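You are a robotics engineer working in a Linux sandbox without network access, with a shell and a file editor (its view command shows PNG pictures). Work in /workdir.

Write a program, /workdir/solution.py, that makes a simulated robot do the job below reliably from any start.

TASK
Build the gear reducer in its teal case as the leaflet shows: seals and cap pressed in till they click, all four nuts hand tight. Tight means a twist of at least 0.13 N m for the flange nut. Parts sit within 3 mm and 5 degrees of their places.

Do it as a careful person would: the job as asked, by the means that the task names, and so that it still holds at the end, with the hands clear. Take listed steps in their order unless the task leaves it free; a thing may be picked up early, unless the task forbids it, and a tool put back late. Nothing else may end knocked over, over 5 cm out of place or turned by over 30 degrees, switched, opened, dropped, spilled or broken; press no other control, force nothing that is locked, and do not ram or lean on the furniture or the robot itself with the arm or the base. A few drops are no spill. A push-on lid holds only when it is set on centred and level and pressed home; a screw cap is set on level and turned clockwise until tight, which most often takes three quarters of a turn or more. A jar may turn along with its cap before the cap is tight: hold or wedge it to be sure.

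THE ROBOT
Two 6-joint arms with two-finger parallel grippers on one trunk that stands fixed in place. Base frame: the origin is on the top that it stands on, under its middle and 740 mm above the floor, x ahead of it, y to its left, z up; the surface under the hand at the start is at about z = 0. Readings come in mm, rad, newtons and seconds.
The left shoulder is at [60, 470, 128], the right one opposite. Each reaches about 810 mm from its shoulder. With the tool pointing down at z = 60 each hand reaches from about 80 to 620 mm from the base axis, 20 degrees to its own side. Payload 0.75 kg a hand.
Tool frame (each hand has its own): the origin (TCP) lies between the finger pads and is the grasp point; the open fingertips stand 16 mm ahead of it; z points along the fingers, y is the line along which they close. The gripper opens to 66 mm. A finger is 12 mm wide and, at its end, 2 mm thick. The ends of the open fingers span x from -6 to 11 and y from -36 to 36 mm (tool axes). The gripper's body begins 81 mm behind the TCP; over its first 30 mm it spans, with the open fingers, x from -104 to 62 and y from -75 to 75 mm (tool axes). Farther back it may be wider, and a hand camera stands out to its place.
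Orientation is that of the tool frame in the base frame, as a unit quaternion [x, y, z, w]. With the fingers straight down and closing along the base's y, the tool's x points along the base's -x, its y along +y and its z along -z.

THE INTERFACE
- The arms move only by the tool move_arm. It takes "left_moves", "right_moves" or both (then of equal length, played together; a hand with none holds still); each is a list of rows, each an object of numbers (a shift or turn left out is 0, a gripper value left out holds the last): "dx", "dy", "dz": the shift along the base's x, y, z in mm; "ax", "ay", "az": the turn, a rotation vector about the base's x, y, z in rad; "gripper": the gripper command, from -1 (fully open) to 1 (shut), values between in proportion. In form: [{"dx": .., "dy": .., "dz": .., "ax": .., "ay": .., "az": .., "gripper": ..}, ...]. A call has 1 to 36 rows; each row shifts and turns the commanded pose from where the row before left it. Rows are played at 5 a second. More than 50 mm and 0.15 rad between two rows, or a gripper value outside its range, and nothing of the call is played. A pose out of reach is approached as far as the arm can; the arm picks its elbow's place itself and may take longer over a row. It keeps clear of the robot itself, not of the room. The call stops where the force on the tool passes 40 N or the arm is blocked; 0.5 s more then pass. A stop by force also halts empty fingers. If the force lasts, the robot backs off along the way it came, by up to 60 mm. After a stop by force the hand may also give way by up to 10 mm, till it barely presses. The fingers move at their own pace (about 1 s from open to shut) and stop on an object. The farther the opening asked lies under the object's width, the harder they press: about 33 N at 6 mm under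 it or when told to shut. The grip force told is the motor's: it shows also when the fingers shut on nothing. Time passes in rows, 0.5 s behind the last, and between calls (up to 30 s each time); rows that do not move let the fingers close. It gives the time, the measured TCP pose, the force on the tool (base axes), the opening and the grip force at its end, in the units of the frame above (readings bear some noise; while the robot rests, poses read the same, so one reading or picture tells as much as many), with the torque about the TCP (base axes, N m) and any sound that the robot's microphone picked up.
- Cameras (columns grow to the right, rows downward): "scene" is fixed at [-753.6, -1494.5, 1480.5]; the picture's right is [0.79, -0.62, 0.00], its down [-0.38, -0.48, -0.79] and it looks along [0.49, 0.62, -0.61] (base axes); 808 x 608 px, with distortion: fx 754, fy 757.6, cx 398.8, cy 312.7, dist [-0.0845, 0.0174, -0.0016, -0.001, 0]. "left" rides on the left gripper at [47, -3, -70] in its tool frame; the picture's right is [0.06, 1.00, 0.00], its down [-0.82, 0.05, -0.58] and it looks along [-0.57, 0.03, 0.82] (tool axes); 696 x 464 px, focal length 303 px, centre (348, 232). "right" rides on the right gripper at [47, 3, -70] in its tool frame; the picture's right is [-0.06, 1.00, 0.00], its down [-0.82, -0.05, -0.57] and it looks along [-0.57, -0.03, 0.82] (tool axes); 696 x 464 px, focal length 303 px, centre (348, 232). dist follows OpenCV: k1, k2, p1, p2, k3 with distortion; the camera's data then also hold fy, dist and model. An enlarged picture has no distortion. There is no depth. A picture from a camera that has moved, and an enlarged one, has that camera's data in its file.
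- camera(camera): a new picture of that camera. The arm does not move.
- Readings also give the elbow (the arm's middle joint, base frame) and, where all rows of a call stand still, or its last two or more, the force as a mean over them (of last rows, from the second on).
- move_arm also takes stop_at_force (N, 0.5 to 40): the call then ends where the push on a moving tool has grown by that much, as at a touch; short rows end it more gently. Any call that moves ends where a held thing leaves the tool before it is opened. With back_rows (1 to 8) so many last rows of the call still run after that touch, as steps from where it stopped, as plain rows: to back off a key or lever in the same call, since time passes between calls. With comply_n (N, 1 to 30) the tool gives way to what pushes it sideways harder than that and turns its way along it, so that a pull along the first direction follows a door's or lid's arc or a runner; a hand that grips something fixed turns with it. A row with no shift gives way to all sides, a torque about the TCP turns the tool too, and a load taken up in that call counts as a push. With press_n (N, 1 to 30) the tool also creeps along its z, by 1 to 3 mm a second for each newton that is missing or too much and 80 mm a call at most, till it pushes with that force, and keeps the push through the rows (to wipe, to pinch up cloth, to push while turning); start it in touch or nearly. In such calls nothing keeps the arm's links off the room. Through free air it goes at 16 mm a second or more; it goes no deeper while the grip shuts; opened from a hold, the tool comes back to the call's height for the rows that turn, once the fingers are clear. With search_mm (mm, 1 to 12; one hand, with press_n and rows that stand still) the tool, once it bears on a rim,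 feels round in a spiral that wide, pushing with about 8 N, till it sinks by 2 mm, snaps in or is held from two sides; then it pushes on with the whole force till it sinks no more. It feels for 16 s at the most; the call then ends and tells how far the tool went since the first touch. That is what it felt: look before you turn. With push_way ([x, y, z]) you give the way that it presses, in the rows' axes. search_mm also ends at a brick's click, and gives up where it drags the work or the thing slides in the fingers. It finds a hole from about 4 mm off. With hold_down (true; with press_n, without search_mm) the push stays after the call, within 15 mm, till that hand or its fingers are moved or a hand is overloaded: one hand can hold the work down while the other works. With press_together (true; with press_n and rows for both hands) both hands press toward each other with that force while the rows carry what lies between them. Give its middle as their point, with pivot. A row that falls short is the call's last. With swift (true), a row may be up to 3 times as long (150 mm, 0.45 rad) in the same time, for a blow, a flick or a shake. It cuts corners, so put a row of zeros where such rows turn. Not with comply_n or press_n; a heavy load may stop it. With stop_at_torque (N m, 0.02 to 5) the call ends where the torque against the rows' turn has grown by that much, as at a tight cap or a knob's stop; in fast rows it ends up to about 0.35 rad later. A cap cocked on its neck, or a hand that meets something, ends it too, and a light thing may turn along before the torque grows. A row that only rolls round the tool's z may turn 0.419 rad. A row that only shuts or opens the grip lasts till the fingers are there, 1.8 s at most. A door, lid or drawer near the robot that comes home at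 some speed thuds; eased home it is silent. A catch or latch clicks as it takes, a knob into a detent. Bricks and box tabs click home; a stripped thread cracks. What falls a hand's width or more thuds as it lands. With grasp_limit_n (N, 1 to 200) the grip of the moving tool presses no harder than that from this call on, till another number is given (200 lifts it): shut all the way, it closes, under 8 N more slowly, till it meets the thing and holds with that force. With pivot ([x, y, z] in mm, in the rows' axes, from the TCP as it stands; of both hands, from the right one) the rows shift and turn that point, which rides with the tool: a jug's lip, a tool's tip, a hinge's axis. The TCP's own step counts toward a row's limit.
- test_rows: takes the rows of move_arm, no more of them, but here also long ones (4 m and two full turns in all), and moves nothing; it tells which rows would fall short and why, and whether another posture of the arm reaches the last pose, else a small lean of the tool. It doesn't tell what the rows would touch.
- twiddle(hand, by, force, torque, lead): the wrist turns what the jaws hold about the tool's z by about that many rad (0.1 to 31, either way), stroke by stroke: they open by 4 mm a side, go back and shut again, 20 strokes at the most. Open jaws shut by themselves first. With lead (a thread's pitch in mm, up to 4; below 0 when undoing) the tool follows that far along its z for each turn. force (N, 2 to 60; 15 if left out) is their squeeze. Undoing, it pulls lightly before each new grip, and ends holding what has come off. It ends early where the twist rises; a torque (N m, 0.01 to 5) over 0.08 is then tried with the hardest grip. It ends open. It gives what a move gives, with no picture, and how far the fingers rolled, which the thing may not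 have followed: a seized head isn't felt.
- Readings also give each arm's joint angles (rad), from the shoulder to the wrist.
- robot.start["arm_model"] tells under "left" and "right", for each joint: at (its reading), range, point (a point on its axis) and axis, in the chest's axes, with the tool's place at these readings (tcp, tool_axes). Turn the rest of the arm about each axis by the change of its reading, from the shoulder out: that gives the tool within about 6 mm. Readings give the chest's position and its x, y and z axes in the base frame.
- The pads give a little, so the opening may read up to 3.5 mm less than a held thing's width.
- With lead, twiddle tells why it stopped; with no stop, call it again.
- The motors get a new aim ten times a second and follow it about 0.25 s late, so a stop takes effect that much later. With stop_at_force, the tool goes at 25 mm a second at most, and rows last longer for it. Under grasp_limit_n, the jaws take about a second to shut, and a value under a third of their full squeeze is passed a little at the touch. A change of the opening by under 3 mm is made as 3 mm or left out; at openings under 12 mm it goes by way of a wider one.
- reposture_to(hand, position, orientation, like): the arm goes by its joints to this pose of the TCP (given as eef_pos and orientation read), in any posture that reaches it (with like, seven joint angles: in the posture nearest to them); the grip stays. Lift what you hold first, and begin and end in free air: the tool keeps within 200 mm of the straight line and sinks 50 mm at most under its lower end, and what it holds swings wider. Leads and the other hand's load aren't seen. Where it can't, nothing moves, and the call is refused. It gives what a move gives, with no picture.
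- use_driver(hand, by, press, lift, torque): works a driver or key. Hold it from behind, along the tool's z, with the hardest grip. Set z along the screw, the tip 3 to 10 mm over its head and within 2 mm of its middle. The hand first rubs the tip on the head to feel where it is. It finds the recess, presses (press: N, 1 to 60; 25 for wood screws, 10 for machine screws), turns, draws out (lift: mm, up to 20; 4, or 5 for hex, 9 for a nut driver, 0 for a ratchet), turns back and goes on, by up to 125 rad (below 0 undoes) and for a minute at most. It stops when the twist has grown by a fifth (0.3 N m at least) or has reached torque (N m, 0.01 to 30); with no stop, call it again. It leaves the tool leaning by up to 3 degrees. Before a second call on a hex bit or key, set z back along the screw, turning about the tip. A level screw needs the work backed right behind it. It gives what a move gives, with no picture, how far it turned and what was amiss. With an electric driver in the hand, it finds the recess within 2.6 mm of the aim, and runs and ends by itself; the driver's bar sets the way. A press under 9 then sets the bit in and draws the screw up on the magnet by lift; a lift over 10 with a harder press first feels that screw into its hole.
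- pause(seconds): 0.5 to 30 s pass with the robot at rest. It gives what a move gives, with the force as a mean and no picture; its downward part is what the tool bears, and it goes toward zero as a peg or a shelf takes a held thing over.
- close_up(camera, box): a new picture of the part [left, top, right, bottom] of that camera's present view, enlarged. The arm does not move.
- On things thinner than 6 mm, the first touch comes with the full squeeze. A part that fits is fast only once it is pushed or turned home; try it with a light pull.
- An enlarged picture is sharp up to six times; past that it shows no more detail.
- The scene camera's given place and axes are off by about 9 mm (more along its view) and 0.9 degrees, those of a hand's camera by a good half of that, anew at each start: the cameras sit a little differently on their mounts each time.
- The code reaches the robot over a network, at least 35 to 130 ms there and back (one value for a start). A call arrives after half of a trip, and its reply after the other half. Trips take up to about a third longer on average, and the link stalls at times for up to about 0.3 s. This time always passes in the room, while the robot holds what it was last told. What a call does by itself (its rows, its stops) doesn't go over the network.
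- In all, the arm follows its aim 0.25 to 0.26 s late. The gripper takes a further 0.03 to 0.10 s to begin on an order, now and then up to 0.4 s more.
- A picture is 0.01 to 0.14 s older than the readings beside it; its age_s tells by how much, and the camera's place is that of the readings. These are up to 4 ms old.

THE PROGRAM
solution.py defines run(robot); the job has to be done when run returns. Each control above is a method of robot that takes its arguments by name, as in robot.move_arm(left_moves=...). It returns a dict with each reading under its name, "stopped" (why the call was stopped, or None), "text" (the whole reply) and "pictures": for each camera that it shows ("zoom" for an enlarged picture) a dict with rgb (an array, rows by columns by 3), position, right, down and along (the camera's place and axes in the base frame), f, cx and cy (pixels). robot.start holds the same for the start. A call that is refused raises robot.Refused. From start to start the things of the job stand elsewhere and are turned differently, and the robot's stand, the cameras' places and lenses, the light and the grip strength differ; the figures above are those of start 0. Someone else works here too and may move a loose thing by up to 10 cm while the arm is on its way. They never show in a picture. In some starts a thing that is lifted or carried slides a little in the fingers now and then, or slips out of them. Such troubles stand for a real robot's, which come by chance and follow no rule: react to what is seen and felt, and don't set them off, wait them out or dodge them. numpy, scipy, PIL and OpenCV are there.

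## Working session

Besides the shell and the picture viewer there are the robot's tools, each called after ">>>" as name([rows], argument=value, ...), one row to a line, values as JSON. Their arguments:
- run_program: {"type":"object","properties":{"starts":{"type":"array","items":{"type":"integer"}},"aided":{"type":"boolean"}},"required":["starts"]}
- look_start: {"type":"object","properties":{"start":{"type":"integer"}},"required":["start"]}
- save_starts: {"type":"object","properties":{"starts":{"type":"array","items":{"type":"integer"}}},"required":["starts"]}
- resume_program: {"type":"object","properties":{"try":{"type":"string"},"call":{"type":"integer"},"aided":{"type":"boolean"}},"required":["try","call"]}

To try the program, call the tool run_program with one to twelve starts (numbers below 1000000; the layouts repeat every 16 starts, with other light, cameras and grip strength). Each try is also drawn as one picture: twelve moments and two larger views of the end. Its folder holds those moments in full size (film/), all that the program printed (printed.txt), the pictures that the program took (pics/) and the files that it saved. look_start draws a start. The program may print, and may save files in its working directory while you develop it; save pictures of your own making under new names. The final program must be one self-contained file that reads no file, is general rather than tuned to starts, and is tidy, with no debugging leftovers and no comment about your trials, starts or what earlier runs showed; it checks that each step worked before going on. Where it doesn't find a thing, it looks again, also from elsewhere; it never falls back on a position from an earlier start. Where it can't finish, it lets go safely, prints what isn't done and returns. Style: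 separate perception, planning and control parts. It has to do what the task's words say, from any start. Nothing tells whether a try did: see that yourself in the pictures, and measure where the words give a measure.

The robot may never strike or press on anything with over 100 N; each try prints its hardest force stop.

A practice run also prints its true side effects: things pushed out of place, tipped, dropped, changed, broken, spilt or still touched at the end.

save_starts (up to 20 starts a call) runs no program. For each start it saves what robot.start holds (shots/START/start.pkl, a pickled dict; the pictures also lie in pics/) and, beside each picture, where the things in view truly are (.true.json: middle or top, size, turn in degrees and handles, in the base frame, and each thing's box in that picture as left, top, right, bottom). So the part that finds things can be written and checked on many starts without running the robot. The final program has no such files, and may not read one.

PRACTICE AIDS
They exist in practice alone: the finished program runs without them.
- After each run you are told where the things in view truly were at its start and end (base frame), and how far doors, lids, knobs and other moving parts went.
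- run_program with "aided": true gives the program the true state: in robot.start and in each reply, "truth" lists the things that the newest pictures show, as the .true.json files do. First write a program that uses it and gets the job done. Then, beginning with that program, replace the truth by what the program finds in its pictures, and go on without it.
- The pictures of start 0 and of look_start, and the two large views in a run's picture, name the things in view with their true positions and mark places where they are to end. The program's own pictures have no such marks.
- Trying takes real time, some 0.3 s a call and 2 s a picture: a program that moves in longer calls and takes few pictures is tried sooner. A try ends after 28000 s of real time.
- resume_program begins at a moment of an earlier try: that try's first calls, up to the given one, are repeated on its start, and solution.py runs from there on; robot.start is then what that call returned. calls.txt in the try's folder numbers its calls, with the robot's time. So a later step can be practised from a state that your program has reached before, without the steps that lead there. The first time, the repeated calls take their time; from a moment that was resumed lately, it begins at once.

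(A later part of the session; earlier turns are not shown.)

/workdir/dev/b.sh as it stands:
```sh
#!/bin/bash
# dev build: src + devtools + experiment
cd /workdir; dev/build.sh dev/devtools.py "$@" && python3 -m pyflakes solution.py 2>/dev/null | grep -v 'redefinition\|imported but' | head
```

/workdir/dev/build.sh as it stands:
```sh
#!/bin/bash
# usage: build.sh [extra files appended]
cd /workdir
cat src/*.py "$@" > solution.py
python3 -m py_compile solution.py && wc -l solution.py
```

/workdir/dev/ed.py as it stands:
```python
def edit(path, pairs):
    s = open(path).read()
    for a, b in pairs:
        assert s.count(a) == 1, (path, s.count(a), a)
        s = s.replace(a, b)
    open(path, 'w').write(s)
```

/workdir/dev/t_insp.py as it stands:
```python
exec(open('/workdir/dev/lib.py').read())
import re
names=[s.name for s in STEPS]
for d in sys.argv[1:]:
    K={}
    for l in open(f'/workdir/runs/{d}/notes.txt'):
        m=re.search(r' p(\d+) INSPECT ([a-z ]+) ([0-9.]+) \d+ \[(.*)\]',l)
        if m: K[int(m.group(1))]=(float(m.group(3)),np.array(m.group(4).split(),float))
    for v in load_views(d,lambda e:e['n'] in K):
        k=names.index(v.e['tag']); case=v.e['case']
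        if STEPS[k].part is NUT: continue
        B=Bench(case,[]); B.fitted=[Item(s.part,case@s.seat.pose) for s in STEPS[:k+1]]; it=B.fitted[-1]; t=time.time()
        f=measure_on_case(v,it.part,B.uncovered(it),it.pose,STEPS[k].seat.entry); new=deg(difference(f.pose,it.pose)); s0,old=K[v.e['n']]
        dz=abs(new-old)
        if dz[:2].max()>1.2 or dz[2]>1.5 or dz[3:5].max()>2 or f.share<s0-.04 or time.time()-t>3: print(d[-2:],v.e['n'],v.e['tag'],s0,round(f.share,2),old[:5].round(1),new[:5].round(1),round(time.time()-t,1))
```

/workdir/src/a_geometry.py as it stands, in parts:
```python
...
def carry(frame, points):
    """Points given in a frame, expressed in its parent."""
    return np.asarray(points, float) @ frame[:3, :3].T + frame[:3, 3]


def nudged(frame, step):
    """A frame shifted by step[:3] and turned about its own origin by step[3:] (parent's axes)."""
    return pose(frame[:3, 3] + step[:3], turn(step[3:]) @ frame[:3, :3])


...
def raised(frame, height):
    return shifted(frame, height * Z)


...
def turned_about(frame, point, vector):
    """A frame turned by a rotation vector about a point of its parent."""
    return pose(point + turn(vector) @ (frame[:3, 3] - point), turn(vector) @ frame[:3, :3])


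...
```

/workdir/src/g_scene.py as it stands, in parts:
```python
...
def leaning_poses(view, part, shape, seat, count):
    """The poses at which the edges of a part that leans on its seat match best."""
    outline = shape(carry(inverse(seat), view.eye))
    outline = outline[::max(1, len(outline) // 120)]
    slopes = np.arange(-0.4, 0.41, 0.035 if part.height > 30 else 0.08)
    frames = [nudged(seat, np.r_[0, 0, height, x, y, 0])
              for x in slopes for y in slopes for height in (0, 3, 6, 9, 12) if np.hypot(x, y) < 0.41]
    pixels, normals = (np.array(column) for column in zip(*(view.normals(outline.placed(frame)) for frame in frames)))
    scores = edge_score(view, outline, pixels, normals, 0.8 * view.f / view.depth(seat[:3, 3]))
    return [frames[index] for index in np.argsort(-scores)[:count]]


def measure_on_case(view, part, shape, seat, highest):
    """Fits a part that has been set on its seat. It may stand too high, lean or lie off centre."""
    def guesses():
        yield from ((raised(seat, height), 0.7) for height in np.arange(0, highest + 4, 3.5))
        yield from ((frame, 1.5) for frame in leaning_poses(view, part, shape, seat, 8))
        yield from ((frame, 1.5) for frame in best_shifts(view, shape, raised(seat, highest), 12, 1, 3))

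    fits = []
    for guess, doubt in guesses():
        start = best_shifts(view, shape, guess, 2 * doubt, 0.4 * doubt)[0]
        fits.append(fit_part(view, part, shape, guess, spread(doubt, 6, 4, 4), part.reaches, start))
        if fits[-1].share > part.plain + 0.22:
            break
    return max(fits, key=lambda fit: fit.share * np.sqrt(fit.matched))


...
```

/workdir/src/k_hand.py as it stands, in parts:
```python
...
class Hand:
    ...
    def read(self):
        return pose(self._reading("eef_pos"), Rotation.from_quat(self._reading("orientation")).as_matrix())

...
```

```bash
cd /workdir; cat > /tmp/e1.py <<'EOF'
exec(open('/workdir/dev/ed.py').read())
edit('/workdir/src/g_scene.py', [
('''    slopes = np.arange(-0.4, 0.41, 0.035 if part.height > 30 else 0.08)
    frames = [nudged(seat, np.r_[0, 0, height, x, y, 0])
              for x in slopes for y in slopes for height in (0, 3, 6, 9, 12) if np.hypot(x, y) < 0.41]
''','''    pitch, pivots = (0.035, [0]) if part.height > 30 else (0.08, [0, part.height])
    slopes = np.arange(-0.4, 0.41, pitch)
    frames = [raised(turned_about(seat, carry(seat, pivot * Z), [x, y, 0]), height)
              for x in slopes for y in slopes if np.hypot(x, y) < 0.41 for pivot in pivots for height in (0, 3, 6, 9, 12)]
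'''),
('''        if fits[-1].share > part.plain + 0.22:
''','''        if fits[-1].share > part.plain + (0.22 if part.fold or part.height > 15 else 0.3):
'''),
])
EOF
python /tmp/e1.py; ls runs | tail -30; time python dev/t_insp.py 043_start19 043_start22
```

```text
028_start23
028_start24
028_start26
028_start27
028_start28
029_start9
030_start9
031_start9
032_start9
033_start9
034_start9
035_start9
036_start9
037_start9
038_start9
039_start9
040_start16
040_start18
041_start0
042_start1
043_start16
043_start18
043_start19
043_start20
043_start22
043_start25
043_start28
043_start29
044_start16
044_start22
19 54 large bearing in the case 0.71 0.77 [ 0.1  0.3 -0.5  0.3 -0.5] [-0.4  0.2 -0.4  1.5  1.7] 0.2
19 181 sleeve 0.75 0.77 [ 0.   0.5  1.  -0.4 -0.6] [-0.1  0.4 -1.  -2.2 -0.4] 0.4
19 287 large bearing in the cover 0.66 0.75 [ 1.1  2.8  8.1  4.8 -3.1] [-0.4  0.9 10.3  0.6 -0.8] 0.1
19 302 layshaft's bearing in the cover 0.76 0.75 [ 0.5  1.8  3.5 -5.1  9.2] [-1.3 -0.1  6.5 -7.7 11. ] 0.7
19 305 layshaft's bearing in the cover 0.74 0.79 [ 0.1  0.6 -0.3  0.4  0.4] [ 0.7  1.5 -2.8  1.  -0.3] 0.4
19 408 cap 0.78 0.91 [-0.2  0.1  2.5  5.1 -4. ] [-0.8  0.1  2.3 -0.5 -0.3] 0.0
19 419 large seal 0.68 0.85 [-0.8  0.1  5.  -1.3 -3.3] [-0.2  0.2  2.6 -0.4  0.2] 0.0
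22 54 large bearing in the case 0.79 0.75 [-0.1  0.4 -1.  -0.6  0.6] [-0.2  0.1 -0.7 -0.7 -1.6] 0.0
22 92 layshaft's bearing in the case 0.71 0.76 [ 0.1  0.4 -1.1 -0.8 -0. ] [ 0.3  1.1 -2.3  1.2  0.5] 0.3
22 103 pinion's bearing in the case 0.84 0.87 [-3.2  0.1  1.3  4.2 16.6] [-4.   0.2  3.   4.7 17.4] 0.2
22 113 pinion's bearing in the case 0.67 0.77 [ 0.  -0.3 -1.3 -0.6  1.7] [-0.3 -1.4 -2.4 -3.   1.5] 0.4
22 139 wheel 0.53 0.8 [-0.1 -0.2  1.5 -0.2 -0.7] [-1.3 -1.1  4.2 -0.2  0. ] 6.0
22 223 large bearing in the cover 0.69 0.72 [-0.3  0.4  0.4  1.5  0.8] [-0.1  0.4 -1.2  1.7 -1. ] 0.7
22 233 layshaft's bearing in the cover 0.71 0.76 [ 0.1  0.5 -0.3  0.1 -0.5] [ 0.5  0.7 -2.7  1.4 -0.8] 0.3
22 254 small seal 0.73 0.86 [ 0.2 -0.2  3.2 -2.7 -3.7] [-0.2  0.2  2.7  0.2  0.4] 0.1
22 267 cap 0.9 0.94 [-0.2 -0.5  3.8 -0.4  0.5] [ 0.2 -0.5  2.1 -0.  -0. ] 0.0
22 280 large seal 0.69 0.9 [-0.3 -0.4  4.7  3.7  1.8] [ 0.4 -0.4  2.3  0.   0.3] 0.0
real	0m17.634s
user	0m17.656s
sys	0m0.196s
```

```bash
cd /workdir; dev/b.sh; python -c "import ast;ast.parse(open('solution.py').read())"; wc -l solution.py; grep -n "^STOP" solution.py; df -h /workdir | tail -1; du -sh runs
```

```text
2743 solution.py
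2743 solution.py
2732:STOP = None
/dev/vda        252G  7.3G   74G   9% /
5.7G	runs
```

>>> run_program(starts=[32,33,36,39,43,44,46,47], aided=true)

```text
start 32: the program ran to its end; ended at 1980 s after 1233 calls; force stops 0; side effects: none; picture: runs/045_start32/film.png
truly, at the start (base frame, mm): small ball bearing middle [320.0, -500.0, 6.0], turned 29.0 degrees; small ball bearing middle [129.0, -61.0, 6.0], turned 150.0 degrees; large ball bearing middle [55.0, -235.0, 6.0], turned 141.0 degrees; small ball bearing middle [335.0, -432.0, 6.0], turned 107.0 degrees; small ball bearing middle [477.0, -429.0, 6.0], turned -178.0 degrees; large ball bearing middle [297.0, -250.0, 6.0], turned 170.0 degrees; hollow output shaft middle [386.0, -248.0, 44.0], turned -135.0 degrees; input pinion shaft middle [422.0, -361.0, 52.0], turned 72.0 degrees; layshaft gear middle [606.0, -290.0, 34.0], turned -9.0 degrees; bronze output wheel middle [259.0, 91.0, 13.0], turned 167.0 degrees; spacer sleeve middle [314.0, 197.0, 8.0], turned -45.0 degrees; green gasket middle [305.0, 344.0, 11.0], turned -90.0 degrees; gear case cover middle [475.0, 251.0, 12.0], turned -90.0 degrees; small oil seal middle [233.0, -8.0, 4.0], turned 39.0 degrees; blind cap middle [387.0, -166.0, 4.0], turned -168.0 degrees; large oil seal middle [331.0, -339.0, 4.0], turned -169.0 degrees
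truly, at the end (base frame, mm): hollow output shaft middle [410.0, -70.0, 62.0], turned -116.0 degrees; input pinion shaft middle [410.0, 36.0, 70.0], turned 132.0 degrees; green gasket middle [410.0, -24.0, 69.0], turned -90.0 degrees; gear case cover middle [410.0, -24.0, 81.0], turned -90.0 degrees; small oil seal middle [410.0, 37.0, 91.0], turned 59.0 degrees; blind cap middle [410.0, -11.0, 91.0], turned 152.0 degrees; large oil seal middle [410.0, -69.0, 92.0], turned -150.0 degrees; flange nut middle [359.0, 32.0, 90.0], turned -32.0 degrees; flange nut middle [474.0, -70.0, 90.0], turned 80.0 degrees; flange nut middle [461.0, 32.0, 90.0], turned -150.0 degrees; flange nut middle [346.0, -70.0, 90.0], turned 17.0 degrees; torch middle [670.0, 420.0, 22.0], turned -65.0 degrees
pinion's bearing in the case: the small bearing is not where it was
built

start 33: the program ran to its end; ended at 2005 s after 1294 calls; force stops 0; side effects: none; picture: runs/045_start33/film.png
truly, at the start (base frame, mm): small ball bearing middle [218.0, -321.0, 6.0], turned -48.0 degrees; small ball bearing middle [91.0, -186.0, 6.0], turned 10.0 degrees; large ball bearing middle [189.0, -414.0, 6.0], turned -106.0 degrees; small ball bearing middle [231.0, 17.0, 6.0], turned -39.0 degrees; small ball bearing middle [77.0, -124.0, 6.0], turned -49.0 degrees; large ball bearing middle [297.0, -187.0, 6.0], turned 86.0 degrees; hollow output shaft middle [264.0, -429.0, 44.0], turned 69.0 degrees; input pinion shaft middle [577.0, -307.0, 52.0], turned 108.0 degrees; layshaft gear middle [415.0, -478.0, 34.0], turned 163.0 degrees; bronze output wheel middle [181.0, 151.0, 13.0], turned -154.0 degrees; spacer sleeve middle [231.0, -53.0, 8.0], turned -171.0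 degrees; green gasket middle [305.0, 344.0, 11.0], turned -90.0 degrees; gear case cover middle [475.0, 251.0, 12.0], turned -90.0 degrees; small oil seal middle [299.0, -252.0, 4.0], turned -109.0 degrees; blind cap middle [393.0, -191.0, 4.0], turned 27.0 degrees; large oil seal middle [417.0, -311.0, 4.0], turned 18.0 degrees
truly, at the end (base frame, mm): hollow output shaft middle [410.0, -70.0, 62.0], turned 110.0 degrees; input pinion shaft middle [410.0, 36.0, 70.0], turned 147.0 degrees; green gasket middle [410.0, -24.0, 69.0], turned -90.0 degrees; gear case cover middle [410.0, -24.0, 81.0], turned -90.0 degrees; small oil seal middle [410.0, 36.0, 91.0], turned -96.0 degrees; blind cap middle [410.0, -12.0, 91.0], turned 37.0 degrees; large oil seal middle [410.0, -70.0, 92.0], turned 48.0 degrees; flange nut middle [346.0, -70.0, 90.0], turned 49.0 degrees; flange nut middle [359.0, 32.0, 90.0], turned 26.0 degrees; flange nut middle [461.0, 32.0, 90.0], turned -129.0 degrees; flange nut middle [474.0, -70.0, 90.0], turned 145.0 degrees; torch middle [670.0, 420.0, 22.0], turned -65.0 degrees
built

start 36: the program ran to its end; ended at 37 s after 50 calls; force stops 0; side effects: none; picture: runs/045_start36/film.png
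truly, at the start (base frame, mm): small ball bearing middle [229.0, -134.0, 6.0], turned 152.0 degrees; small ball bearing middle [243.0, -62.0, 6.0], turned 88.0 degrees; large ball bearing middle [261.0, -449.0, 6.0], turned -11.0 degrees; small ball bearing middle [149.0, 0.0, 6.0], turned 113.0 degrees; small ball bearing middle [410.0, -272.0, 6.0], turned 167.0 degrees; large ball bearing middle [111.0, -259.0, 6.0], turned -94.0 degrees; hollow output shaft middle [518.0, 91.0, 44.0], turned -137.0 degrees; input pinion shaft middle [291.0, -352.0, 52.0], turned 99.0 degrees; layshaft gear middle [544.0, -324.0, 34.0], turned 106.0 degrees; bronze output wheel middle [308.0, 139.0, 13.0], turned -82.0 degrees; spacer sleeve middle [511.0, 34.0, 8.0], turned 14.0 degrees; green gasket middle [305.0, 344.0, 11.0], turned -90.0 degrees; gear case cover middle [475.0, 251.0, 12.0], turned -90.0 degrees; small oil seal middle [213.0, -300.0, 4.0], turned 24.0 degrees; blind cap middle [283.0, -204.0, 4.0], turned -25.0 degrees; large oil seal middle [337.0, -281.0, 4.0], turned -85.0 degrees
truly, at the end (base frame, mm): small ball bearing middle [229.0, -134.0, 6.0], turned 152.0 degrees; small ball bearing middle [243.0, -62.0, 6.0], turned 88.0 degrees; large ball bearing middle [261.0, -449.0, 6.0], turned -11.0 degrees; small ball bearing middle [149.0, 0.0, 6.0], turned 113.0 degrees; small ball bearing middle [410.0, -272.0, 6.0], turned 167.0 degrees; large ball bearing middle [111.0, -259.0, 6.0], turned -94.0 degrees; hollow output shaft middle [518.0, 91.0, 44.0], turned -137.0 degrees; input pinion shaft middle [291.0, -352.0, 52.0], turned 99.0 degrees; layshaft gear middle [544.0, -324.0, 34.0], turned 106.0 degrees; bronze output wheel middle [308.0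, 139.0, 13.0], turned -82.0 degrees; spacer sleeve middle [511.0, 34.0, 8.0], turned 14.0 degrees; green gasket middle [305.0, 344.0, 11.0], turned -90.0 degrees; gear case cover middle [475.0, 251.0, 12.0], turned -90.0 degrees; small oil seal middle [213.0, -300.0, 4.0], turned 24.0 degrees; blind cap middle [283.0, -204.0, 4.0], turned -25.0 degrees; large oil seal middle [337.0, -281.0, 4.0], turned -85.0 degrees
Stopped: the right camera does not show its fingers as expected large bearing in the case

start 39: the program ran to its end; ended at 2060 s after 1251 calls; force stops 0; side effects: none; picture: runs/045_start39/film.png
truly, at the start (base frame, mm): small ball bearing middle [285.0, -423.0, 6.0], turned 26.0 degrees; small ball bearing middle [65.0, -294.0, 6.0], turned -18.0 degrees; large ball bearing middle [339.0, -259.0, 6.0], turned 11.0 degrees; small ball bearing middle [406.0, -205.0, 6.0], turned -97.0 degrees; small ball bearing middle [82.0, -151.0, 6.0], turned 148.0 degrees; large ball bearing middle [232.0, -156.0, 6.0], turned 159.0 degrees; hollow output shaft middle [280.0, -55.0, 44.0], turned 128.0 degrees; input pinion shaft middle [341.0, -349.0, 52.0], turned 108.0 degrees; layshaft gear middle [434.0, -327.0, 34.0], turned -142.0 degrees; bronze output wheel middle [306.0, 166.0, 13.0], turned -85.0 degrees; spacer sleeve middle [519.0, 57.0, 8.0], turned 85.0 degrees; green gasket middle [305.0, 344.0, 11.0], turned -90.0 degrees; gear case cover middle [475.0, 251.0, 12.0], turned -90.0 degrees; small oil seal middle [259.0, -279.0, 4.0], turned -72.0 degrees; blind cap middle [274.0, -349.0, 4.0], turned 28.0 degrees; large oil seal middle [559.0, -457.0, 4.0], turned -83.0 degrees
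truly, at the end (base frame, mm): hollow output shaft middle [410.0, -70.0, 62.0], turned 116.0 degrees; input pinion shaft middle [410.0, 36.0, 70.0], turned 145.0 degrees; green gasket middle [410.0, -24.0, 69.0], turned -90.0 degrees; gear case cover middle [411.0, -24.0, 81.0], turned -90.0 degrees; small oil seal middle [411.0, 36.0, 91.0], turned -49.0 degrees; blind cap middle [411.0, -12.0, 91.0], turned 47.0 degrees; large oil seal middle [410.0, -70.0, 92.0], turned -33.0 degrees; flange nut middle [346.0, -70.0, 90.0], turned 88.0 degrees; flange nut middle [474.0, -70.0, 90.0], turned 81.0 degrees; flange nut middle [359.0, 32.0, 90.0], turned 29.0 degrees; flange nut middle [461.0, 32.0, 90.0], turned -9.0 degrees; torch middle [670.0, 420.0, 22.0], turned -65.0 degrees
built

start 43: the program ran to its end; ended at 2131 s after 1321 calls; force stops 0; side effects: none; picture: runs/045_start43/film.png
truly, at the start (base frame, mm): small ball bearing middle [251.0, 49.0, 6.0], turned -124.0 degrees; small ball bearing middle [314.0, -217.0, 6.0], turned -145.0 degrees; large ball bearing middle [346.0, -329.0, 6.0], turned 149.0 degrees; small ball bearing middle [271.0, -133.0, 6.0], turned 121.0 degrees; small ball bearing middle [93.0, -255.0, 6.0], turned -54.0 degrees; large ball bearing middle [215.0, -393.0, 6.0], turned -60.0 degrees; hollow output shaft middle [637.0, -304.0, 44.0], turned -59.0 degrees; input pinion shaft middle [420.0, -249.0, 52.0], turned -61.0 degrees; layshaft gear middle [437.0, -439.0, 34.0], turned 15.0 degrees; bronze output wheel middle [270.0, 166.0, 13.0], turned -89.0 degrees; spacer sleeve middle [107.0, 10.0, 8.0], turned 160.0 degrees; green gasket middle [305.0, 344.0, 11.0], turned -90.0 degrees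; gear case cover middle [475.0, 251.0, 12.0], turned -90.0 degrees; small oil seal middle [123.0, -114.0, 4.0], turned 109.0 degrees; blind cap middle [155.0, -185.0, 4.0], turned -114.0 degrees; large oil seal middle [167.0, -296.0, 4.0], turned -67.0 degrees
truly, at the end (base frame, mm): hollow output shaft middle [410.0, -70.0, 62.0], turned -37.0 degrees; input pinion shaft middle [410.0, 36.0, 70.0], turned -35.0 degrees; green gasket middle [410.0, -24.0, 69.0], turned -90.0 degrees; gear case cover middle [410.0, -24.0, 81.0], turned -90.0 degrees; small oil seal middle [411.0, 36.0, 91.0], turned 139.0 degrees; blind cap middle [410.0, -12.0, 91.0], turned -139.0 degrees; large oil seal middle [410.0, -70.0, 92.0], turned -77.0 degrees; flange nut middle [346.0, -70.0, 90.0], turned -149.0 degrees; flange nut middle [474.0, -70.0, 90.0], turned -48.0 degrees; flange nut middle [359.0, 32.0, 90.0], turned 42.0 degrees; flange nut middle [461.0, 32.0, 90.0], turned -37.0 degrees; torch middle [670.0, 420.0, 22.0], turned -65.0 degrees
cap: the cap does not come to stand over its place
built

start 44: the program ran to its end; ended at 2070 s after 1228 calls; force stops 0; side effects: none; picture: runs/045_start44/film.png
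truly, at the start (base frame, mm): small ball bearing middle [352.0, -295.0, 6.0], turned 10.0 degrees; small ball bearing middle [417.0, -485.0, 6.0], turned -38.0 degrees; large ball bearing middle [161.0, -320.0, 6.0], turned -104.0 degrees; small ball bearing middle [228.0, -110.0, 6.0], turned 89.0 degrees; small ball bearing middle [232.0, -461.0, 6.0], turned 71.0 degrees; large ball bearing middle [411.0, -208.0, 6.0], turned -164.0 degrees; hollow output shaft middle [515.0, -158.0, 44.0], turned 23.0 degrees; input pinion shaft middle [635.0, -329.0, 52.0], turned -12.0 degrees; layshaft gear middle [500.0, -368.0, 38.0], turned -90.0 degrees; bronze output wheel middle [317.0, 172.0, 13.0], turned -88.0 degrees; spacer sleeve middle [131.0, 46.0, 8.0], turned -96.0 degrees; green gasket middle [305.0, 344.0, 11.0], turned -90.0 degrees; gear case cover middle [475.0, 251.0, 12.0], turned -90.0 degrees; small oil seal middle [272.0, -370.0, 4.0], turned 37.0 degrees; blind cap middle [426.0, -362.0, 4.0], turned -90.0 degrees; large oil seal middle [345.0, -411.0, 4.0], turned -175.0 degrees
truly, at the end (base frame, mm): hollow output shaft middle [410.0, -70.0, 62.0], turned 41.0 degrees; input pinion shaft middle [410.0, 36.0, 70.0], turned 28.0 degrees; green gasket middle [410.0, -24.0, 69.0], turned -90.0 degrees; gear case cover middle [410.0, -24.0, 81.0], turned -90.0 degrees; small oil seal middle [411.0, 36.0, 91.0], turned 57.0 degrees; blind cap middle [410.0, -12.0, 91.0], turned -60.0 degrees; large oil seal middle [410.0, -70.0, 92.0], turned -135.0 degrees; flange nut middle [474.0, -70.0, 90.0], turned -37.0 degrees; flange nut middle [359.0, 32.0, 90.0], turned 102.0 degrees; flange nut middle [461.0, 32.0, 90.0], turned -162.0 degrees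; flange nut middle [346.0, -70.0, 90.0], turned -42.0 degrees; torch middle [670.0, 420.0, 22.0], turned -65.0 degrees
layshaft's bearing in the cover: the right hand has lost its part
built

start 46: the program ran to its end; ended at 1240 s after 1029 calls; force stops 0; side effects: red gasket broken; picture: runs/045_start46/film.png
truly, at the start (base frame, mm): small ball bearing middle [183.0, -428.0, 6.0], turned -13.0 degrees; small ball bearing middle [159.0, -217.0, 6.0], turned 14.0 degrees; large ball bearing middle [151.0, -148.0, 6.0], turned -61.0 degrees; small ball bearing middle [239.0, -128.0, 6.0], turned 121.0 degrees; small ball bearing middle [276.0, -286.0, 6.0], turned 2.0 degrees; large ball bearing middle [356.0, -237.0, 6.0], turned -146.0 degrees; hollow output shaft middle [66.0, -224.0, 44.0], turned 117.0 degrees; input pinion shaft middle [271.0, -208.0, 52.0], turned -92.0 degrees; layshaft gear middle [582.0, -330.0, 34.0], turned -22.0 degrees; bronze output wheel middle [203.0, 144.0, 13.0], turned -91.0 degrees; spacer sleeve middle [80.0, 23.0, 8.0], turned 158.0 degrees; green gasket middle [255.0, 344.0, 11.0], turned -90.0 degrees; gear case cover middle [425.0, 251.0, 12.0], turned -90.0 degrees; small oil seal middle [345.0, -343.0, 4.0], turned 78.0 degrees; blind cap middle [354.0, -422.0, 4.0], turned 130.0 degrees; large oil seal middle [63.0, -331.0, 4.0], turned 89.0 degrees
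truly, at the end (base frame, mm): small ball bearing middle [360.0, -12.0, 81.0], turned 157.0 degrees; large ball bearing middle [360.0, -70.0, 82.0], turned -139.0 degrees; hollow output shaft middle [360.0, -70.0, 62.0], turned 79.0 degrees; input pinion shaft middle [360.0, 36.0, 70.0], turned -80.0 degrees; layshaft gear middle [360.0, -12.0, 52.0], turned 44.0 degrees; green gasket middle [360.0, -24.0, 69.0], turned -90.0 degrees; gear case cover middle [360.0, -25.0, 81.0], turned -90.0 degrees; small oil seal middle [360.0, 35.0, 91.0], turned 122.0 degrees; blind cap middle [360.0, -13.0, 91.0], turned -179.0 degrees; large oil seal middle [63.0, -331.0, 4.0], turned 89.0 degrees; flange nut middle [458.0, 72.0, 6.0], turned 176.0 degrees; flange nut middle [226.0, -12.0, 6.0], turned 60.0 degrees; flange nut middle [291.0, 176.0, 6.0], turned -51.0 degrees; flange nut middle [147.0, -80.0, 6.0], turned 103.0 degrees; torch middle [620.0, 420.0, 22.0], turned -65.0 degrees
wheel: the right arm was stopped on its way
wheel: the right arm was stopped on its way
large seal: the large seal is not where it was
large seal: the large seal is not where it was
large seal: the large seal is not where it was
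crash large seal

start 47: the program ran to its end; ended at 1097 s after 718 calls; force stops 0; side effects: none; picture: runs/045_start47/film.png
truly, at the start (base frame, mm): small ball bearing middle [183.0, -83.0, 6.0], turned -151.0 degrees; small ball bearing middle [267.0, -201.0, 6.0], turned -72.0 degrees; large ball bearing middle [62.0, -137.0, 6.0], turned 52.0 degrees; small ball bearing middle [363.0, -268.0, 6.0], turned -11.0 degrees; small ball bearing middle [258.0, -408.0, 6.0], turned -158.0 degrees; large ball bearing middle [188.0, -284.0, 6.0], turned -82.0 degrees; hollow output shaft middle [356.0, -378.0, 44.0], turned 175.0 degrees; input pinion shaft middle [182.0, -196.0, 52.0], turned 4.0 degrees; layshaft gear middle [608.0, -395.0, 34.0], turned 37.0 degrees; bronze output wheel middle [232.0, 208.0, 13.0], turned -163.0 degrees; spacer sleeve middle [197.0, 20.0, 8.0], turned 23.0 degrees; green gasket middle [251.0, 395.0, 11.0], turned -91.0 degrees; gear case cover middle [421.0, 305.0, 12.0], turned -90.0 degrees; small oil seal middle [330.0, -201.0, 4.0], turned 76.0 degrees; blind cap middle [111.0, -27.0, 4.0], turned -43.0 degrees; large oil seal middle [552.0, -280.0, 4.0], turned -162.0 degrees
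truly, at the end (base frame, mm): small ball bearing middle [360.0, 38.0, 23.0], turned -89.0 degrees; small ball bearing middle [395.0, 163.0, 11.0], turned -61.0 degrees; large ball bearing middle [62.0, -137.0, 6.0], turned 52.0 degrees; small ball bearing middle [311.0, 125.0, 16.0], turned -71.0 degrees; small ball bearing middle [258.0, -408.0, 6.0], turned -158.0 degrees; large ball bearing middle [360.0, -20.0, 23.0], turned -135.0 degrees; hollow output shaft middle [356.0, -378.0, 44.0], turned 175.0 degrees; input pinion shaft middle [182.0, -196.0, 52.0], turned 4.0 degrees; layshaft gear middle [608.0, -395.0, 34.0], turned 37.0 degrees; bronze output wheel middle [232.0, 208.0, 13.0], turned -163.0 degrees; spacer sleeve middle [197.0, 20.0, 8.0], turned 23.0 degrees; green gasket middle [251.0, 395.0, 11.0], turned -91.0 degrees; gear case cover middle [421.0, 305.0, 12.0], turned -90.0 degrees; small oil seal middle [330.0, -201.0, 4.0], turned 76.0 degrees; blind cap middle [111.0, -27.0, 4.0], turned -43.0 degrees; large oil seal middle [552.0, -280.0, 4.0], turned -162.0 degrees
pinion's bearing in the case: the small bearing is not in its place
pinion's bearing in the case: the small bearing is not in its place
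pinion's bearing in the case: the small bearing is not in its place
pinion's bearing in the case: the small bearing is not in its place
pinion's bearing in the case: the small bearing is not where it was
pinion's bearing in the case: the small bearing is not where it was
pinion's bearing in the case: the small bearing is not where it was
pinion's bearing in the case: the small bearing is not where it was
Stopped: the small bearing could not be fitted pinion's bearing in the case
```

```bash
cd /workdir; cat dev/n.sh; cat runs/045_start36/notes.txt | tail; echo; dev/n.sh 045_start47 . 200 230 | sed -n 1,140p
```

```text
#!/bin/bash
# n.sh run from_regex [lines] : notes from first match
awk -v p="$2" '$0~p{f=1} f' /workdir/runs/$1/notes.txt | head -${3:-60} | sed 's/  */ /g; s/ from plan.*//; s/^ [0-9]* [0-9]* //' | cut -c1-${4:-170}
  87   35 c49 p30 GAVE UP Hopeless('the right camera does not show its fingers as expected')

c56 p33 case right 0.67 1
c58 p34 case right 0.58 2
c60 p35 case right 0.6 3
c62 p36 case right 0.69 4
c64 p37 case right 0.54 5
c66 p38 case right 0.63 6
c70 p39 case left 0.65 1
c72 p40 case left 0.68 2
c74 p41 case left 0.67 3
c76 p42 case left 0.67 4
c78 p43 case left 0.66 5
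c80 p44 case left 0.69 6
c80 p44 STOCK [('cover', [422.0, 323.0, -0.0], [0.99, 0.82]), ('gasket', [251.0, 411.0, 11.0], [1.0, 0.99]), ('wheel', [233.0, 214.0, 2.0], [0.9, 0.67]), ('cap', [115.0, -24.0, 0.0], [0.98, 0.78]), ('large bearing', [64.0, -131.0,
c80 p44 CHECKPOINT large bearing in the case 80
c80 p44 PLAN large bearing [ 191.98 -278.84 -0.85] right 6 [ 0. 0. 50. 350.] 31 True
c84 p45 sight large bearing 0.9 [-1.02 1.03 2.14 -0. -0.07 -0.02]
c87 p46 sight large bearing 0.84 [ 0.1 -0.23 0.09 -0.01 -0.06 -0.02]
c89 p46 at grasp [ 0.79 2.49 0.7 0.67 -0.01 -0.1 ]
c90 p46 gripped 11.4 12.47718275575613
c92 p47 in hand 0.85 75 [-3.23 -0.16 0.38 0.28 -0.4 -0.62] [-0.49 -0.21 0.79 0.7 0.12 -0.72]
c94 p48 in hand 0.74 66 [-0.28 0.27 0.58 0.11 -0.98 -0.03] [-0.77 0.06 1.37 0.82 -0.86 -0.75]
c95 p49 case seen 0.59 137 [-0.44 -0.8 0.4 0. 0.16 0.04]
c96 p49 go 22.9 [0. 0.] [ 1.37 0.87 19.88 -0.4 0.21 -0. ] [1.5 2.1 0.3]
c97 p50 in hand 0.8 71 [ 0.39 -0.19 -0.46 0.19 1.07 0.06] [-0.38 -0.14 0.9 1. 0.2 -0.69]
c98 p51 case seen 0.62 108 [-0.57 -1.49 0.76 0.08 0.03 -0. ]
c99 p51 go 15.9 [0. 0.] [ 0.8 0.72 13.19 -0.26 0.03 0.09] [ 4.6 8. -1.1]
c100 p51 go 10.9 [0. 0.] [-0.11 -0.06 12.47 -0.4 -0.07 0.06] [ 4.6 6.3 -0.5]
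c103 p51 low 3.4 [0. 0.] [-0.07 0.11 3.77 0.05 -0.24 0.11] [ 2.1 2.9 -0.8] -1.1
c103 p51 ENTERED 0
c108 p52 case seen 0.54 315 [-0.28 -0.49 -0.05 -0.1 0.05 0.05]
c109 p53 INSPECT large bearing 0.8 120 [-0.65 1.13 1.94 4.94 6.46 0.02]
c109 p53 TRUTH large ball bearing [ -3. -64.] t8 y-135.0 z[16.0, 36.0]
c111 p54 case seen 0.58 343 [-0.54 -0.47 0.94 0.08 0.05 0.11]
c114 p54 touched right 36 [ 1.16 -0.85 0.11 0.01 -0.19 0.05] [-2.3 -4.3 0. ]
c115 p54 bear 9.799999999999999 [-2.7 -4.7 12. ] [364.6 -10.99 45.27]
c116 p54 bear 12.799999999999999 [-3.2 -5.6 16.8] [364.73 -11. 45.4 ]
c121 p55 case seen 0.64 371 [-0.53 -0.62 0.1 0.02 0. 0.02]
c122 p56 INSPECT large bearing 0.81 122 [ 0.32 0.61 -1.51 0.31 -0.11 -0. ]
c122 p56 TRUTH large ball bearing [ -3. -64.] t0 y-135.0 z[17.0, 29.0]
c122 p56 CHECKPOINT layshaft's bearing in the case 122
c122 p56 PLAN small bearing [186.14 -76.63 -0.8 ] left 0.0 [ 0. 0. 300. 0.] 37 True
c126 p57 sight small bearing 0.88 [ 1.56 -3.39 0.06 -0.05 -0.03 0. ]
c129 p58 sight small bearing 0.79 [-0.12 0.24 -0.44 -0.05 0.01 -0.01]
c135 p58 at grasp [ 0.66 -1.11 1.26 -0.47 -0.27 0.13]
c136 p58 gripped 33.7 35.0
c138 p59 in hand 0.77 100 [-0.17 0.42 -0.4 0.11 -0.66 0.2 ] [ 2.28 0.42 -0.01 0.12 0.13 0.33]
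c140 p60 in hand 0.77 100 [-0.47 -0.63 0.73 0. 0.21 -0.27] [ 1.81 -0.21 0.71 0.13 0.34 0.06]
c141 p61 case seen 0.7 224 [-0.48 -0.17 0.84 0.16 -0.01 0.25]
c142 p61 go 22.9 [0. 0.] [-1.46 0.97 20.09 0.07 -0.21 0.03] [-0.2 0.5 0.9]
c143 p62 in hand 0.8 104 [-0.13 0.27 -0.27 -0.1 0.24 0.09] [1.68 0.06 0.45 0.02 0.58 0.15]
c144 p63 case seen 0.64 108 [-0.22 -0.16 -0.07 0.14 -0.02 0.06]
c145 p63 go 15.9 [0. 0.] [-1.22 -0.56 14.82 -0.5 0.04 -0.35] [ 0.4 -1.1 1.1]
c146 p63 go 10.9 [0. 0.] [ 0.88 -0.02 12.21 -0.38 -0.54 -0.13] [-0.4 -0.4 0.4]
c147 p63 low 3.4 [0. 0.] [ 1.33 -0.88 3.6 -0.27 -0.42 0.2 ] [-3.9 4.8 0.4] -0.7
c147 p63 ENTERED 0
c152 p64 case seen 0.72 495 [-0.29 -0.12 0.36 -0. -0.03 -0. ]
c153 p65 INSPECT small bearing 0.79 118 [ 0.19 -0.69 -1.64 -1.47 2.65 -0.01]
c153 p65 TRUTH small ball bearing [-3. -6.] t0 y-89.0 z[17.0, 28.0]
c153 p65 CHECKPOINT pinion's bearing in the case 153
c153 p65 PLAN small bearing [ 366.81 -262.26 -0.83] right 0.0 [ 0. 0. 30. 70.] 23 False
c157 p66 sight small bearing 0.89 [-0.16 -0.17 0.35 0.04 -0.04 -0. ]
c160 p67 sight small bearing 0.88 [-0.57 -0.19 0.2 -0. -0.03 -0.01]
c162 p67 at grasp [-1.71 -0.43 -0.08 0.1 0.34 -0.07]
c163 p67 gripped 33.7 35.0
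c165 p68 in hand 0.82 108 [-1.39 -0.05 -0.1 0.11 -1.43 0.02] [-2.74 -0.07 -0.48 0.36 -1.68 0.1 ]
c167 p69 in hand 0.79 104 [-0.49 -0.2 0.29 0.17 -0.38 0.11] [-3.23 -0.27 -0.19 0.54 -2.06 0.2 ]
c168 p69 go 15.0 [0. 0.] [-1.39 -1.29 14.71 -0.34 0.37 -0.18] [0.5 0.7 0.4]
c169 p70 in hand 0.8 105 [ 0.06 -0.16 -0.1 0.05 -0.17 0.09] [-3.17 -0.43 -0.3 0.58 -2.23 0.29]
c170 p70 go 8.0 [0. 0.] [ 2.06 -0.79 7.96 0.82 -0.62 0.15] [0.3 1. 1.1]
c171 p70 low -1.0 [0. 0.] [-1.29 0.4 -0.79 -0.11 0.25 0.45] [-1.8 -3.5 0.2] -0.9
c173 p70 PLAN small bearing [240. -50. 0.] left 6 [ 0. 0. 220. 350.] 29 True
c177 p71 sight small bearing 0.75 [ 0.03 -1.95 -0.53 -0.04 -0.02 -0. ]
c180 p72 sight small bearing 0.8 [-0.22 -0.1 0.07 -0.05 -0.01 -0. ]
c184 p72 at grasp [-0.68 0.38 -2.26 0.05 0.07 0.01]
c185 p72 gripped 11.9 12.917151540799107
c187 p73 in hand 0.78 61 [ 0.03 0.24 0.39 -0. -0.19 -0.01] [-0.13 0.26 -1.91 -0.15 -0.14 0.33]
c189 p74 in hand 0.67 49 [-1.21 0.07 0.22 -0. -0.75 0.14] [-1.34 0.33 -1.69 -0.15 -0.89 0.46]
c190 p75 case seen 0.77 338 [-0.27 -0.67 -0.72 -0.09 0.07 0.19]
c191 p75 go 22.9 [0. 0.] [-1.57 2.19 22.11 0.24 -0.03 -0.38] [-1.8 3.2 -0.8]
c192 p76 in hand 0.8 60 [ 0.29 -0.01 0.45 -0.04 -0.76 -0.05] [-1.06 0.31 -1.24 -0.2 -1.65 0.41]
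c193 p77 case seen 0.64 161 [-0.92 0.06 0.26 0.13 -0.08 0.16]
c194 p77 go 15.9 [0. 0.] [-0.31 -1.39 17.33 -0.27 -0.38 -0.07] [-3. 3.7 -0.4]
c195 p77 go 10.9 [0. 0.] [-0.84 0.28 9.79 -0.39 -0.36 -0.21] [ 1.4 -0.9 1.3]
c196 p77 low 4.2 [0. 0.] [ 0.57 -0.64 4.61 -0.26 -0.14 -0.21] [-2.8 4.1 -1.6] -2.9
c196 p77 ENTERED 0
c201 p78 case seen 0.61 544 [-0.61 -0.27 0.15 0.07 0.05 -0.07]
c202 p79 INSPECT small bearing 0.21 32 [ 0.05 -0.18 10.19 -18.18 -10.36 -0.02]
c202 p79 TRUTH small ball bearing [-3. -6.] t0 y-89.0 z[17.0, 28.0]; small ball bearing [12. 87.] t3 y77.0 z[150.0, 163.0]
c205 p80 case seen 0.62 511 [-0.41 -0.23 0.08 -0.07 0. 0.1 ]
c206 p81 INSPECT small bearing 0.2 30 [ -0.72 -0.31 10.3 4.85 -22.72 -0. ]
c206 p81 TRUTH small ball bearing [-3. -6.] t0 y-89.0 z[17.0, 28.0]; small ball bearing [-30. 82.] t1 y129.0 z[153.0, 164.0]
c209 p82 case seen 0.54 528 [-0.67 -0.39 0.13 0.05 0.08 0.03]
c210 p83 INSPECT small bearing 0.19 28 [ -0.05 -0.12 9.76 -19.11 8.49 -0.01]
c210 p83 TRUTH small ball bearing [-3. -6.] t0 y-89.0 z[17.0, 28.0]; small ball bearing [41. 59.] t3 y25.0 z[145.0, 158.0]
c210 p83 TROUBLE Missing('the small bearing is not in its place')
c214 p85 >> None heard: thud
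c250 p109 STOCK [('cover', [421.0, 324.0, -0.0], [0.97, 0.86]), ('gasket', [251.0, 411.0, 11.0], [1.0, 1.0]), ('wheel', [234.0, 213.0, 2.0], [0.9, 0.74]), ('cap', [113.0, -19.0, 0.0], [0.99, 0.79]), ('large bearing', [64.0, -131.0
c254 p110 case seen 0.74 542 [-0.42 -0.24 0.06 0.08 0.04 -0. ]
c255 p111 INSPECT small bearing 0.2 30 [ 0.73 0.17 9.43 -15.73 -16.59 0.04]
c255 p111 TRUTH small ball bearing [-3. -6.] t0 y-89.0 z[17.0, 28.0]; small ball bearing [-52. 81.] t180 y-71.0 z[10.0, 21.0]
c258 p112 case seen 0.76 505 [-0.11 -0.51 -0.17 -0.03 -0.02 0.06]
c259 p113 INSPECT small bearing 0.19 28 [ -0.37 -0.14 4.79 9.87 -13.82 -0.01]
c259 p113 TRUTH small ball bearing [-3. -6.] t0 y-89.0 z[17.0, 28.0]; small ball bearing [-52. 81.] t180 y-71.0 z[10.0, 21.0]
c262 p114 case seen 0.67 556 [-0.29 -0.4 -0.1 0.05 0.06 0.07]
c263 p115 INSPECT small bearing 0.19 29 [ 0.3 -0.15 9.34 -18.87 5.42 0.01]
c263 p115 TRUTH small ball bearing [-3. -6.] t0 y-89.0 z[17.0, 28.0]; small ball bearing [-52. 81.] t180 y-71.0 z[10.0, 21.0]
c263 p115 PLAN small bearing [ 269.72 -194.28 -0.8 ] right 0.0 [ 0. 0. 50. 70.] 23 False
c267 p116 sight small bearing 0.9 [ 0.23 -0.57 0.44 0.05 -0.04 0.01]
c270 p117 sight small bearing 0.81 [-0.01 -0.32 0.12 0.02 -0.03 0. ]
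c272 p117 at grasp [-0.08 -0.46 0.06 -0.09 -0.14 0.04]
c273 p117 gripped 33.9 35.0
c275 p118 in hand 0.83 108 [-1.46 0.24 -0.14 -0.08 -1.19 0.01] [-1.28 0.27 -0.51 -0.34 -1.48 0.06]
c277 p119 in hand 0.83 110 [-0.07 -0.58 0.37 0.06 -0.29 0.12] [-1.36 -0.31 -0.13 -0.28 -1.77 0.19]
c278 p119 go 15.0 [0. 0.] [-0.65 0.81 15.89 0.03 0.13 0.17] [1.3 1.6 1.2]
c279 p120 in hand 0.79 104 [-0.1 0.19 0.14 0.06 -0.21 -0.03] [-1.46 -0.13 0. -0.23 -1.98 0.15]
c280 p120 go 8.0 [0. 0.] [-0.5 0.32 8.07 0.73 -0.22 0.06] [0.4 0.7 0.8]
c281 p120 low -1.0 [0. 0.] [ 0.18 -0.08 -1.14 0.49 -0.14 0.06] [-1.5 -3.7 1.1] -0.1
c283 p120 PLAN small bearing [240. -50. 0.] left 6 [ 0. 0. 240. 350.] 29 True
c287 p121 sight small bearing 0.87 [ 1.64 -3.04 -0.64 -0.05 -0.02 -0. ]
c290 p122 sight small bearing 0.77 [-0.01 -0.07 -0.8 -0.05 0. -0.01]
c292 p122 at grasp [-0.01 -0.24 -0.29 -0.24 0.25 0.19]
c293 p122 gripped 12.3 12.917151540799107
c295 p123 in hand 0.73 56 [-0.67 0.38 -0.55 -0.02 -0.86 0.09] [-0.48 0.38 -2.57 -0.05 -0.44 0.26]
c297 p124 in hand 0.76 59 [-0.58 -0.35 0.33 -0.03 -0.77 0.08] [-1.06 0.03 -2.25 -0.09 -1.21 0.34]
c298 p125 case seen 0.79 339 [-0.38 -0.64 -0.59 -0.06 0.07 0.17]
c299 p125 go 22.9 [0. 0.] [-0.81 0.79 20.64 0.24 0. -0.23] [-1.7 0.7 -0.2]
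c300 p126 in hand 0.74 56 [-0.57 -0.11 0.4 0.02 -0.8 0.07] [-1.62 -0.08 -1.85 -0.07 -2.02 0.42]
c301 p127 case seen 0.65 148 [-0.75 0.07 0.2 0.11 -0.11 0.19]
c302 p127 go 15.9 [0. 0.] [ 0.04 0.19 16.96 -0.2 -0.59 -0.33] [ 0.1 -1.2 0.2]
c303 p127 go 10.9 [0. 0.] [-0.55 0.71 11.61 -0.26 0.22 0.01] [-3.4 3.4 -1. ]
c304 p127 low 4.8 [0. 0.] [ 0.2 1.12 3.54 -0.22 -0.69 -0.26] [ 1.9 -1.7 6.1] 5.1
c304 p127 ENTERED 0
c309 p128 case seen 0.61 540 [-0.28 -0.35 0.02 0.05 0.07 -0.04]
c310 p129 INSPECT small bearing 0.21 31 [ 0.36 0.18 9.55 -15.18 -13. 0.02]
c310 p129 TRUTH small ball bearing [-3. -6.] t0 y-89.0 z[17.0, 28.0]; small ball bearing [ 9. 88.] t3 y-3.0 z[150.0, 164.0]; small ball bearing [-52. 81.] t180 y-71.0 z[10.0, 21.0]
c313 p130 case seen 0.62 504 [-0.24 -0.3 0.13 -0.1 -0.03 0.09]
c314 p131 INSPECT small bearing 0.19 28 [ -0.51 -0.23 9.52 6. -22.95 -0.02]
c314 p131 TRUTH small ball bearing [-3. -6.] t0 y-89.0 z[17.0, 28.0]; small ball bearing [-30. 82.] t1 y48.0 z[153.0, 165.0]; small ball bearing [-52. 81.] t180 y-71.0 z[10.0, 21.0]
1006 508 c317 p132 case seen 0.58 564 [-0.3 -0.66 0.18 0.03 0.05 0.03]
1007 508 c318 p133 INSPECT small bearing 0.19 28 [ 0.31 -0.12 9.85 -18.7 5.52 0.01]
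```

```bash
cd /workdir; rm -f pics/a.png; python dev/show.py 045_start47 73-78 3 0.8 raw; grep -A14 '^#19[6-9] ' runs/045_start47/replies.txt | grep -v right_ | grep '#\|left_eef\|left_grip\|left_wrist\|stop'; grep -h "PLAN small bearing" runs/045_start*/notes.txt | sed 's/  */ /g' | cut -c1-120 | awk '{print}' | head -60
```

```text
6
#196 {'left_moves': 5} 
left_eef_pos: [359.7, 73.3, 44.9]
left_wrist_force: [-2.8, 4.1, -1.6]
left_gripper_width: 11.9
left_gripper_force: 33.5
#197 {'left_moves': 1} 
left_eef_pos: [360.0, 73.3, 45.0]
left_wrist_force: [-3.1, 3.5, -0.3]
left_gripper_width: 16.7
left_gripper_force: 0.0
#198 {'left_moves': 10} 
left_eef_pos: [361.6, 74.1, 127.0]
left_wrist_force: [0.2, 0.6, -2.5]
left_gripper_width: 16.7
left_gripper_force: 0.2
#199 {'left_moves': 9} 
left_eef_pos: [345.6, 104.7, 172.5]
left_wrist_force: [3.5, -4.9, 1.5]
left_gripper_width: 16.7
left_gripper_force: 0.0
 300 139 c107 p53 PLAN small bearing [ 330.8 -430.12 -1.01] right 0.0 [ 0. 0. 10. 0.] 34 True
 369 172 c134 p62 PLAN small bearing [128.05 -63.08 -0.78] left 6 [ 0. 0. 280. 340.] 28 True
 558 220 c178 p89 PLAN small bearing [ 315.21 -498.63 -0.82] right 6 [ 8. 0. 350. 30.] 21 True
1317 656 c504 p184 PLAN small bearing [ 189.27 -131.95 -1.18] right 0.0 [ 8. 0. 70. 50.] 35 True
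1507 704 c547 p196 PLAN small bearing [ 472.87 -429.5 -1.45] right 0.0 [20. 0. 30. 60.] 30 True
 304 136 c108 p53 PLAN small bearing [ 226.2 -325.11 -0.63] right 0.0 [ 4. 0. 40. 0.] 34 True
 383 167 c134 p62 PLAN small bearing [238.44 11.39 -0.65] left 6 [ 0. 0. 290. 340.] 26 True
1130 585 c461 p156 PLAN small bearing [ 99.88 -188.57 -0.6 ] right 0.0 [ 8. 0. 80. 50.] 35 True
1176 616 c490 p165 PLAN small bearing [ 85.23 -126.76 -0.11] left 0.0 [ 12. 0. 270. 310.] 35 True
 305 142 c109 p53 PLAN small bearing [ 78.92 -149.75 -1.12] right 0.0 [ 0. 0. 90. 0.] 34 True
 388 192 c147 p65 PLAN small bearing [ 282.81 -423.35 -0.82] right 6 [ 8. 0. 10. 30.] 21 True
1280 638 c472 p162 PLAN small bearing [ 403.41 -203.99 -1.14] right 0.0 [ 8. 0. 40. 50.] 35 True
1411 684 c513 p174 PLAN small bearing [ 61.23 -293.66 -1.08] right 0.0 [ 20. 0. 340. 60.] 26 True
 342 158 c120 p56 PLAN small bearing [247.08 51.36 -0.71] right 0.0 [ 4. 0. 70. 0.] 34 True
 439 209 c159 p68 PLAN small bearing [ 268.47 -131.31 -0.74] right 6 [ 8. 0. 60. 30.] 21 True
1274 658 c500 p166 PLAN small bearing [ 91.99 -254.19 -0.97] right 0.0 [ 8. 0. 80. 50.] 35 True
1392 706 c541 p178 PLAN small bearing [ 312.78 -215.47 -0.78] right 0.0 [20. 0. 50. 60.] 30 True
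 285 132 c107 p53 PLAN small bearing [ 355.26 -292.92 -0.59] right 0.0 [ 4. 0. 30. 0.] 34 True
 358 166 c135 p62 PLAN small bearing [ 231.21 -108.6 -0.87] left 6 [ 8. 0. 270. 20.] 21 True
1187 594 c445 p154 PLAN small bearing [ 421.06 -484.18 -1.06] right 0.0 [ 8. 0. 0. 50.] 35 True
1267 644 c499 p183 PLAN small bearing [ 235.8 -461.39 -0.99] right 0.0 [ 8. 0. 0. 50.] 35 True
1318 680 c527 p192 PLAN small bearing [ 416.28 -398.76 -0.78] right 0.0 [20. 0. 50. 50.] 29 True
 313 141 c108 p53 PLAN small bearing [ 158.22 -218.54 -1.02] right 0.0 [ 0. 0. 70. 0.] 37 True
 386 172 c133 p62 PLAN small bearing [ 274.83 -287.51 -0.52] right 6 [ 4. 0. 40. 20.] 25 True
1353 733 c557 p184 PLAN small bearing [ 236.81 -131.6 -0.87] right 0.0 [ 4. 0. 20. 60.] 38 True
1429 783 c600 p196 PLAN small bearing [ 181.84 -429.37 -0.98] right 0.0 [-16. 0. 20. 280.] 28 True
 331 160 c122 p56 PLAN small bearing [186.14 -76.63 -0.8 ] left 0.0 [ 0. 0. 300. 0.] 37 True
 493 202 c153 p65 PLAN small bearing [ 366.81 -262.26 -0.83] right 0.0 [ 0. 0. 30. 70.] 23 False
 568 258 c173 p70 PLAN small bearing [240. -50. 0.] left 6 [ 0. 0. 220. 350.] 29 True
 857 396 c263 p115 PLAN small bearing [ 269.72 -194.28 -0.8 ] right 0.0 [ 0. 0. 50. 70.] 23 False
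 925 453 c283 p120 PLAN small bearing [240. -50. 0.] left 6 [ 0. 0. 240. 350.] 29 True
1125 578 c371 p165 PLAN small bearing [475.06 188.74 -0.93] left 6 [ 0. 0. 270. 350.] 28 True
1324 704 c459 p210 PLAN small bearing [460.76 163.88 -1.23] left 6 [ 0. 0. 220. 350.] 26 True
1528 830 c546 p255 PLAN small bearing [397.66 171. 0. ] left 6 [ 0. 0. 260. 350.] 27 True
1660 915 c602 p288 PLAN small bearing [398.01 168.17 -0.06] left 6 [ 0. 0. 260. 350.] 25 True
1780 999 c658 p321 PLAN small bearing [397.27 170.67 0.01] left 6 [ 0. 0. 260. 350.] 27 True
1918 1083 c714 p354 PLAN small bearing [396.63 170.18 -0.15] left 6 [ 0. 0. 260. 350.] 27 True
```

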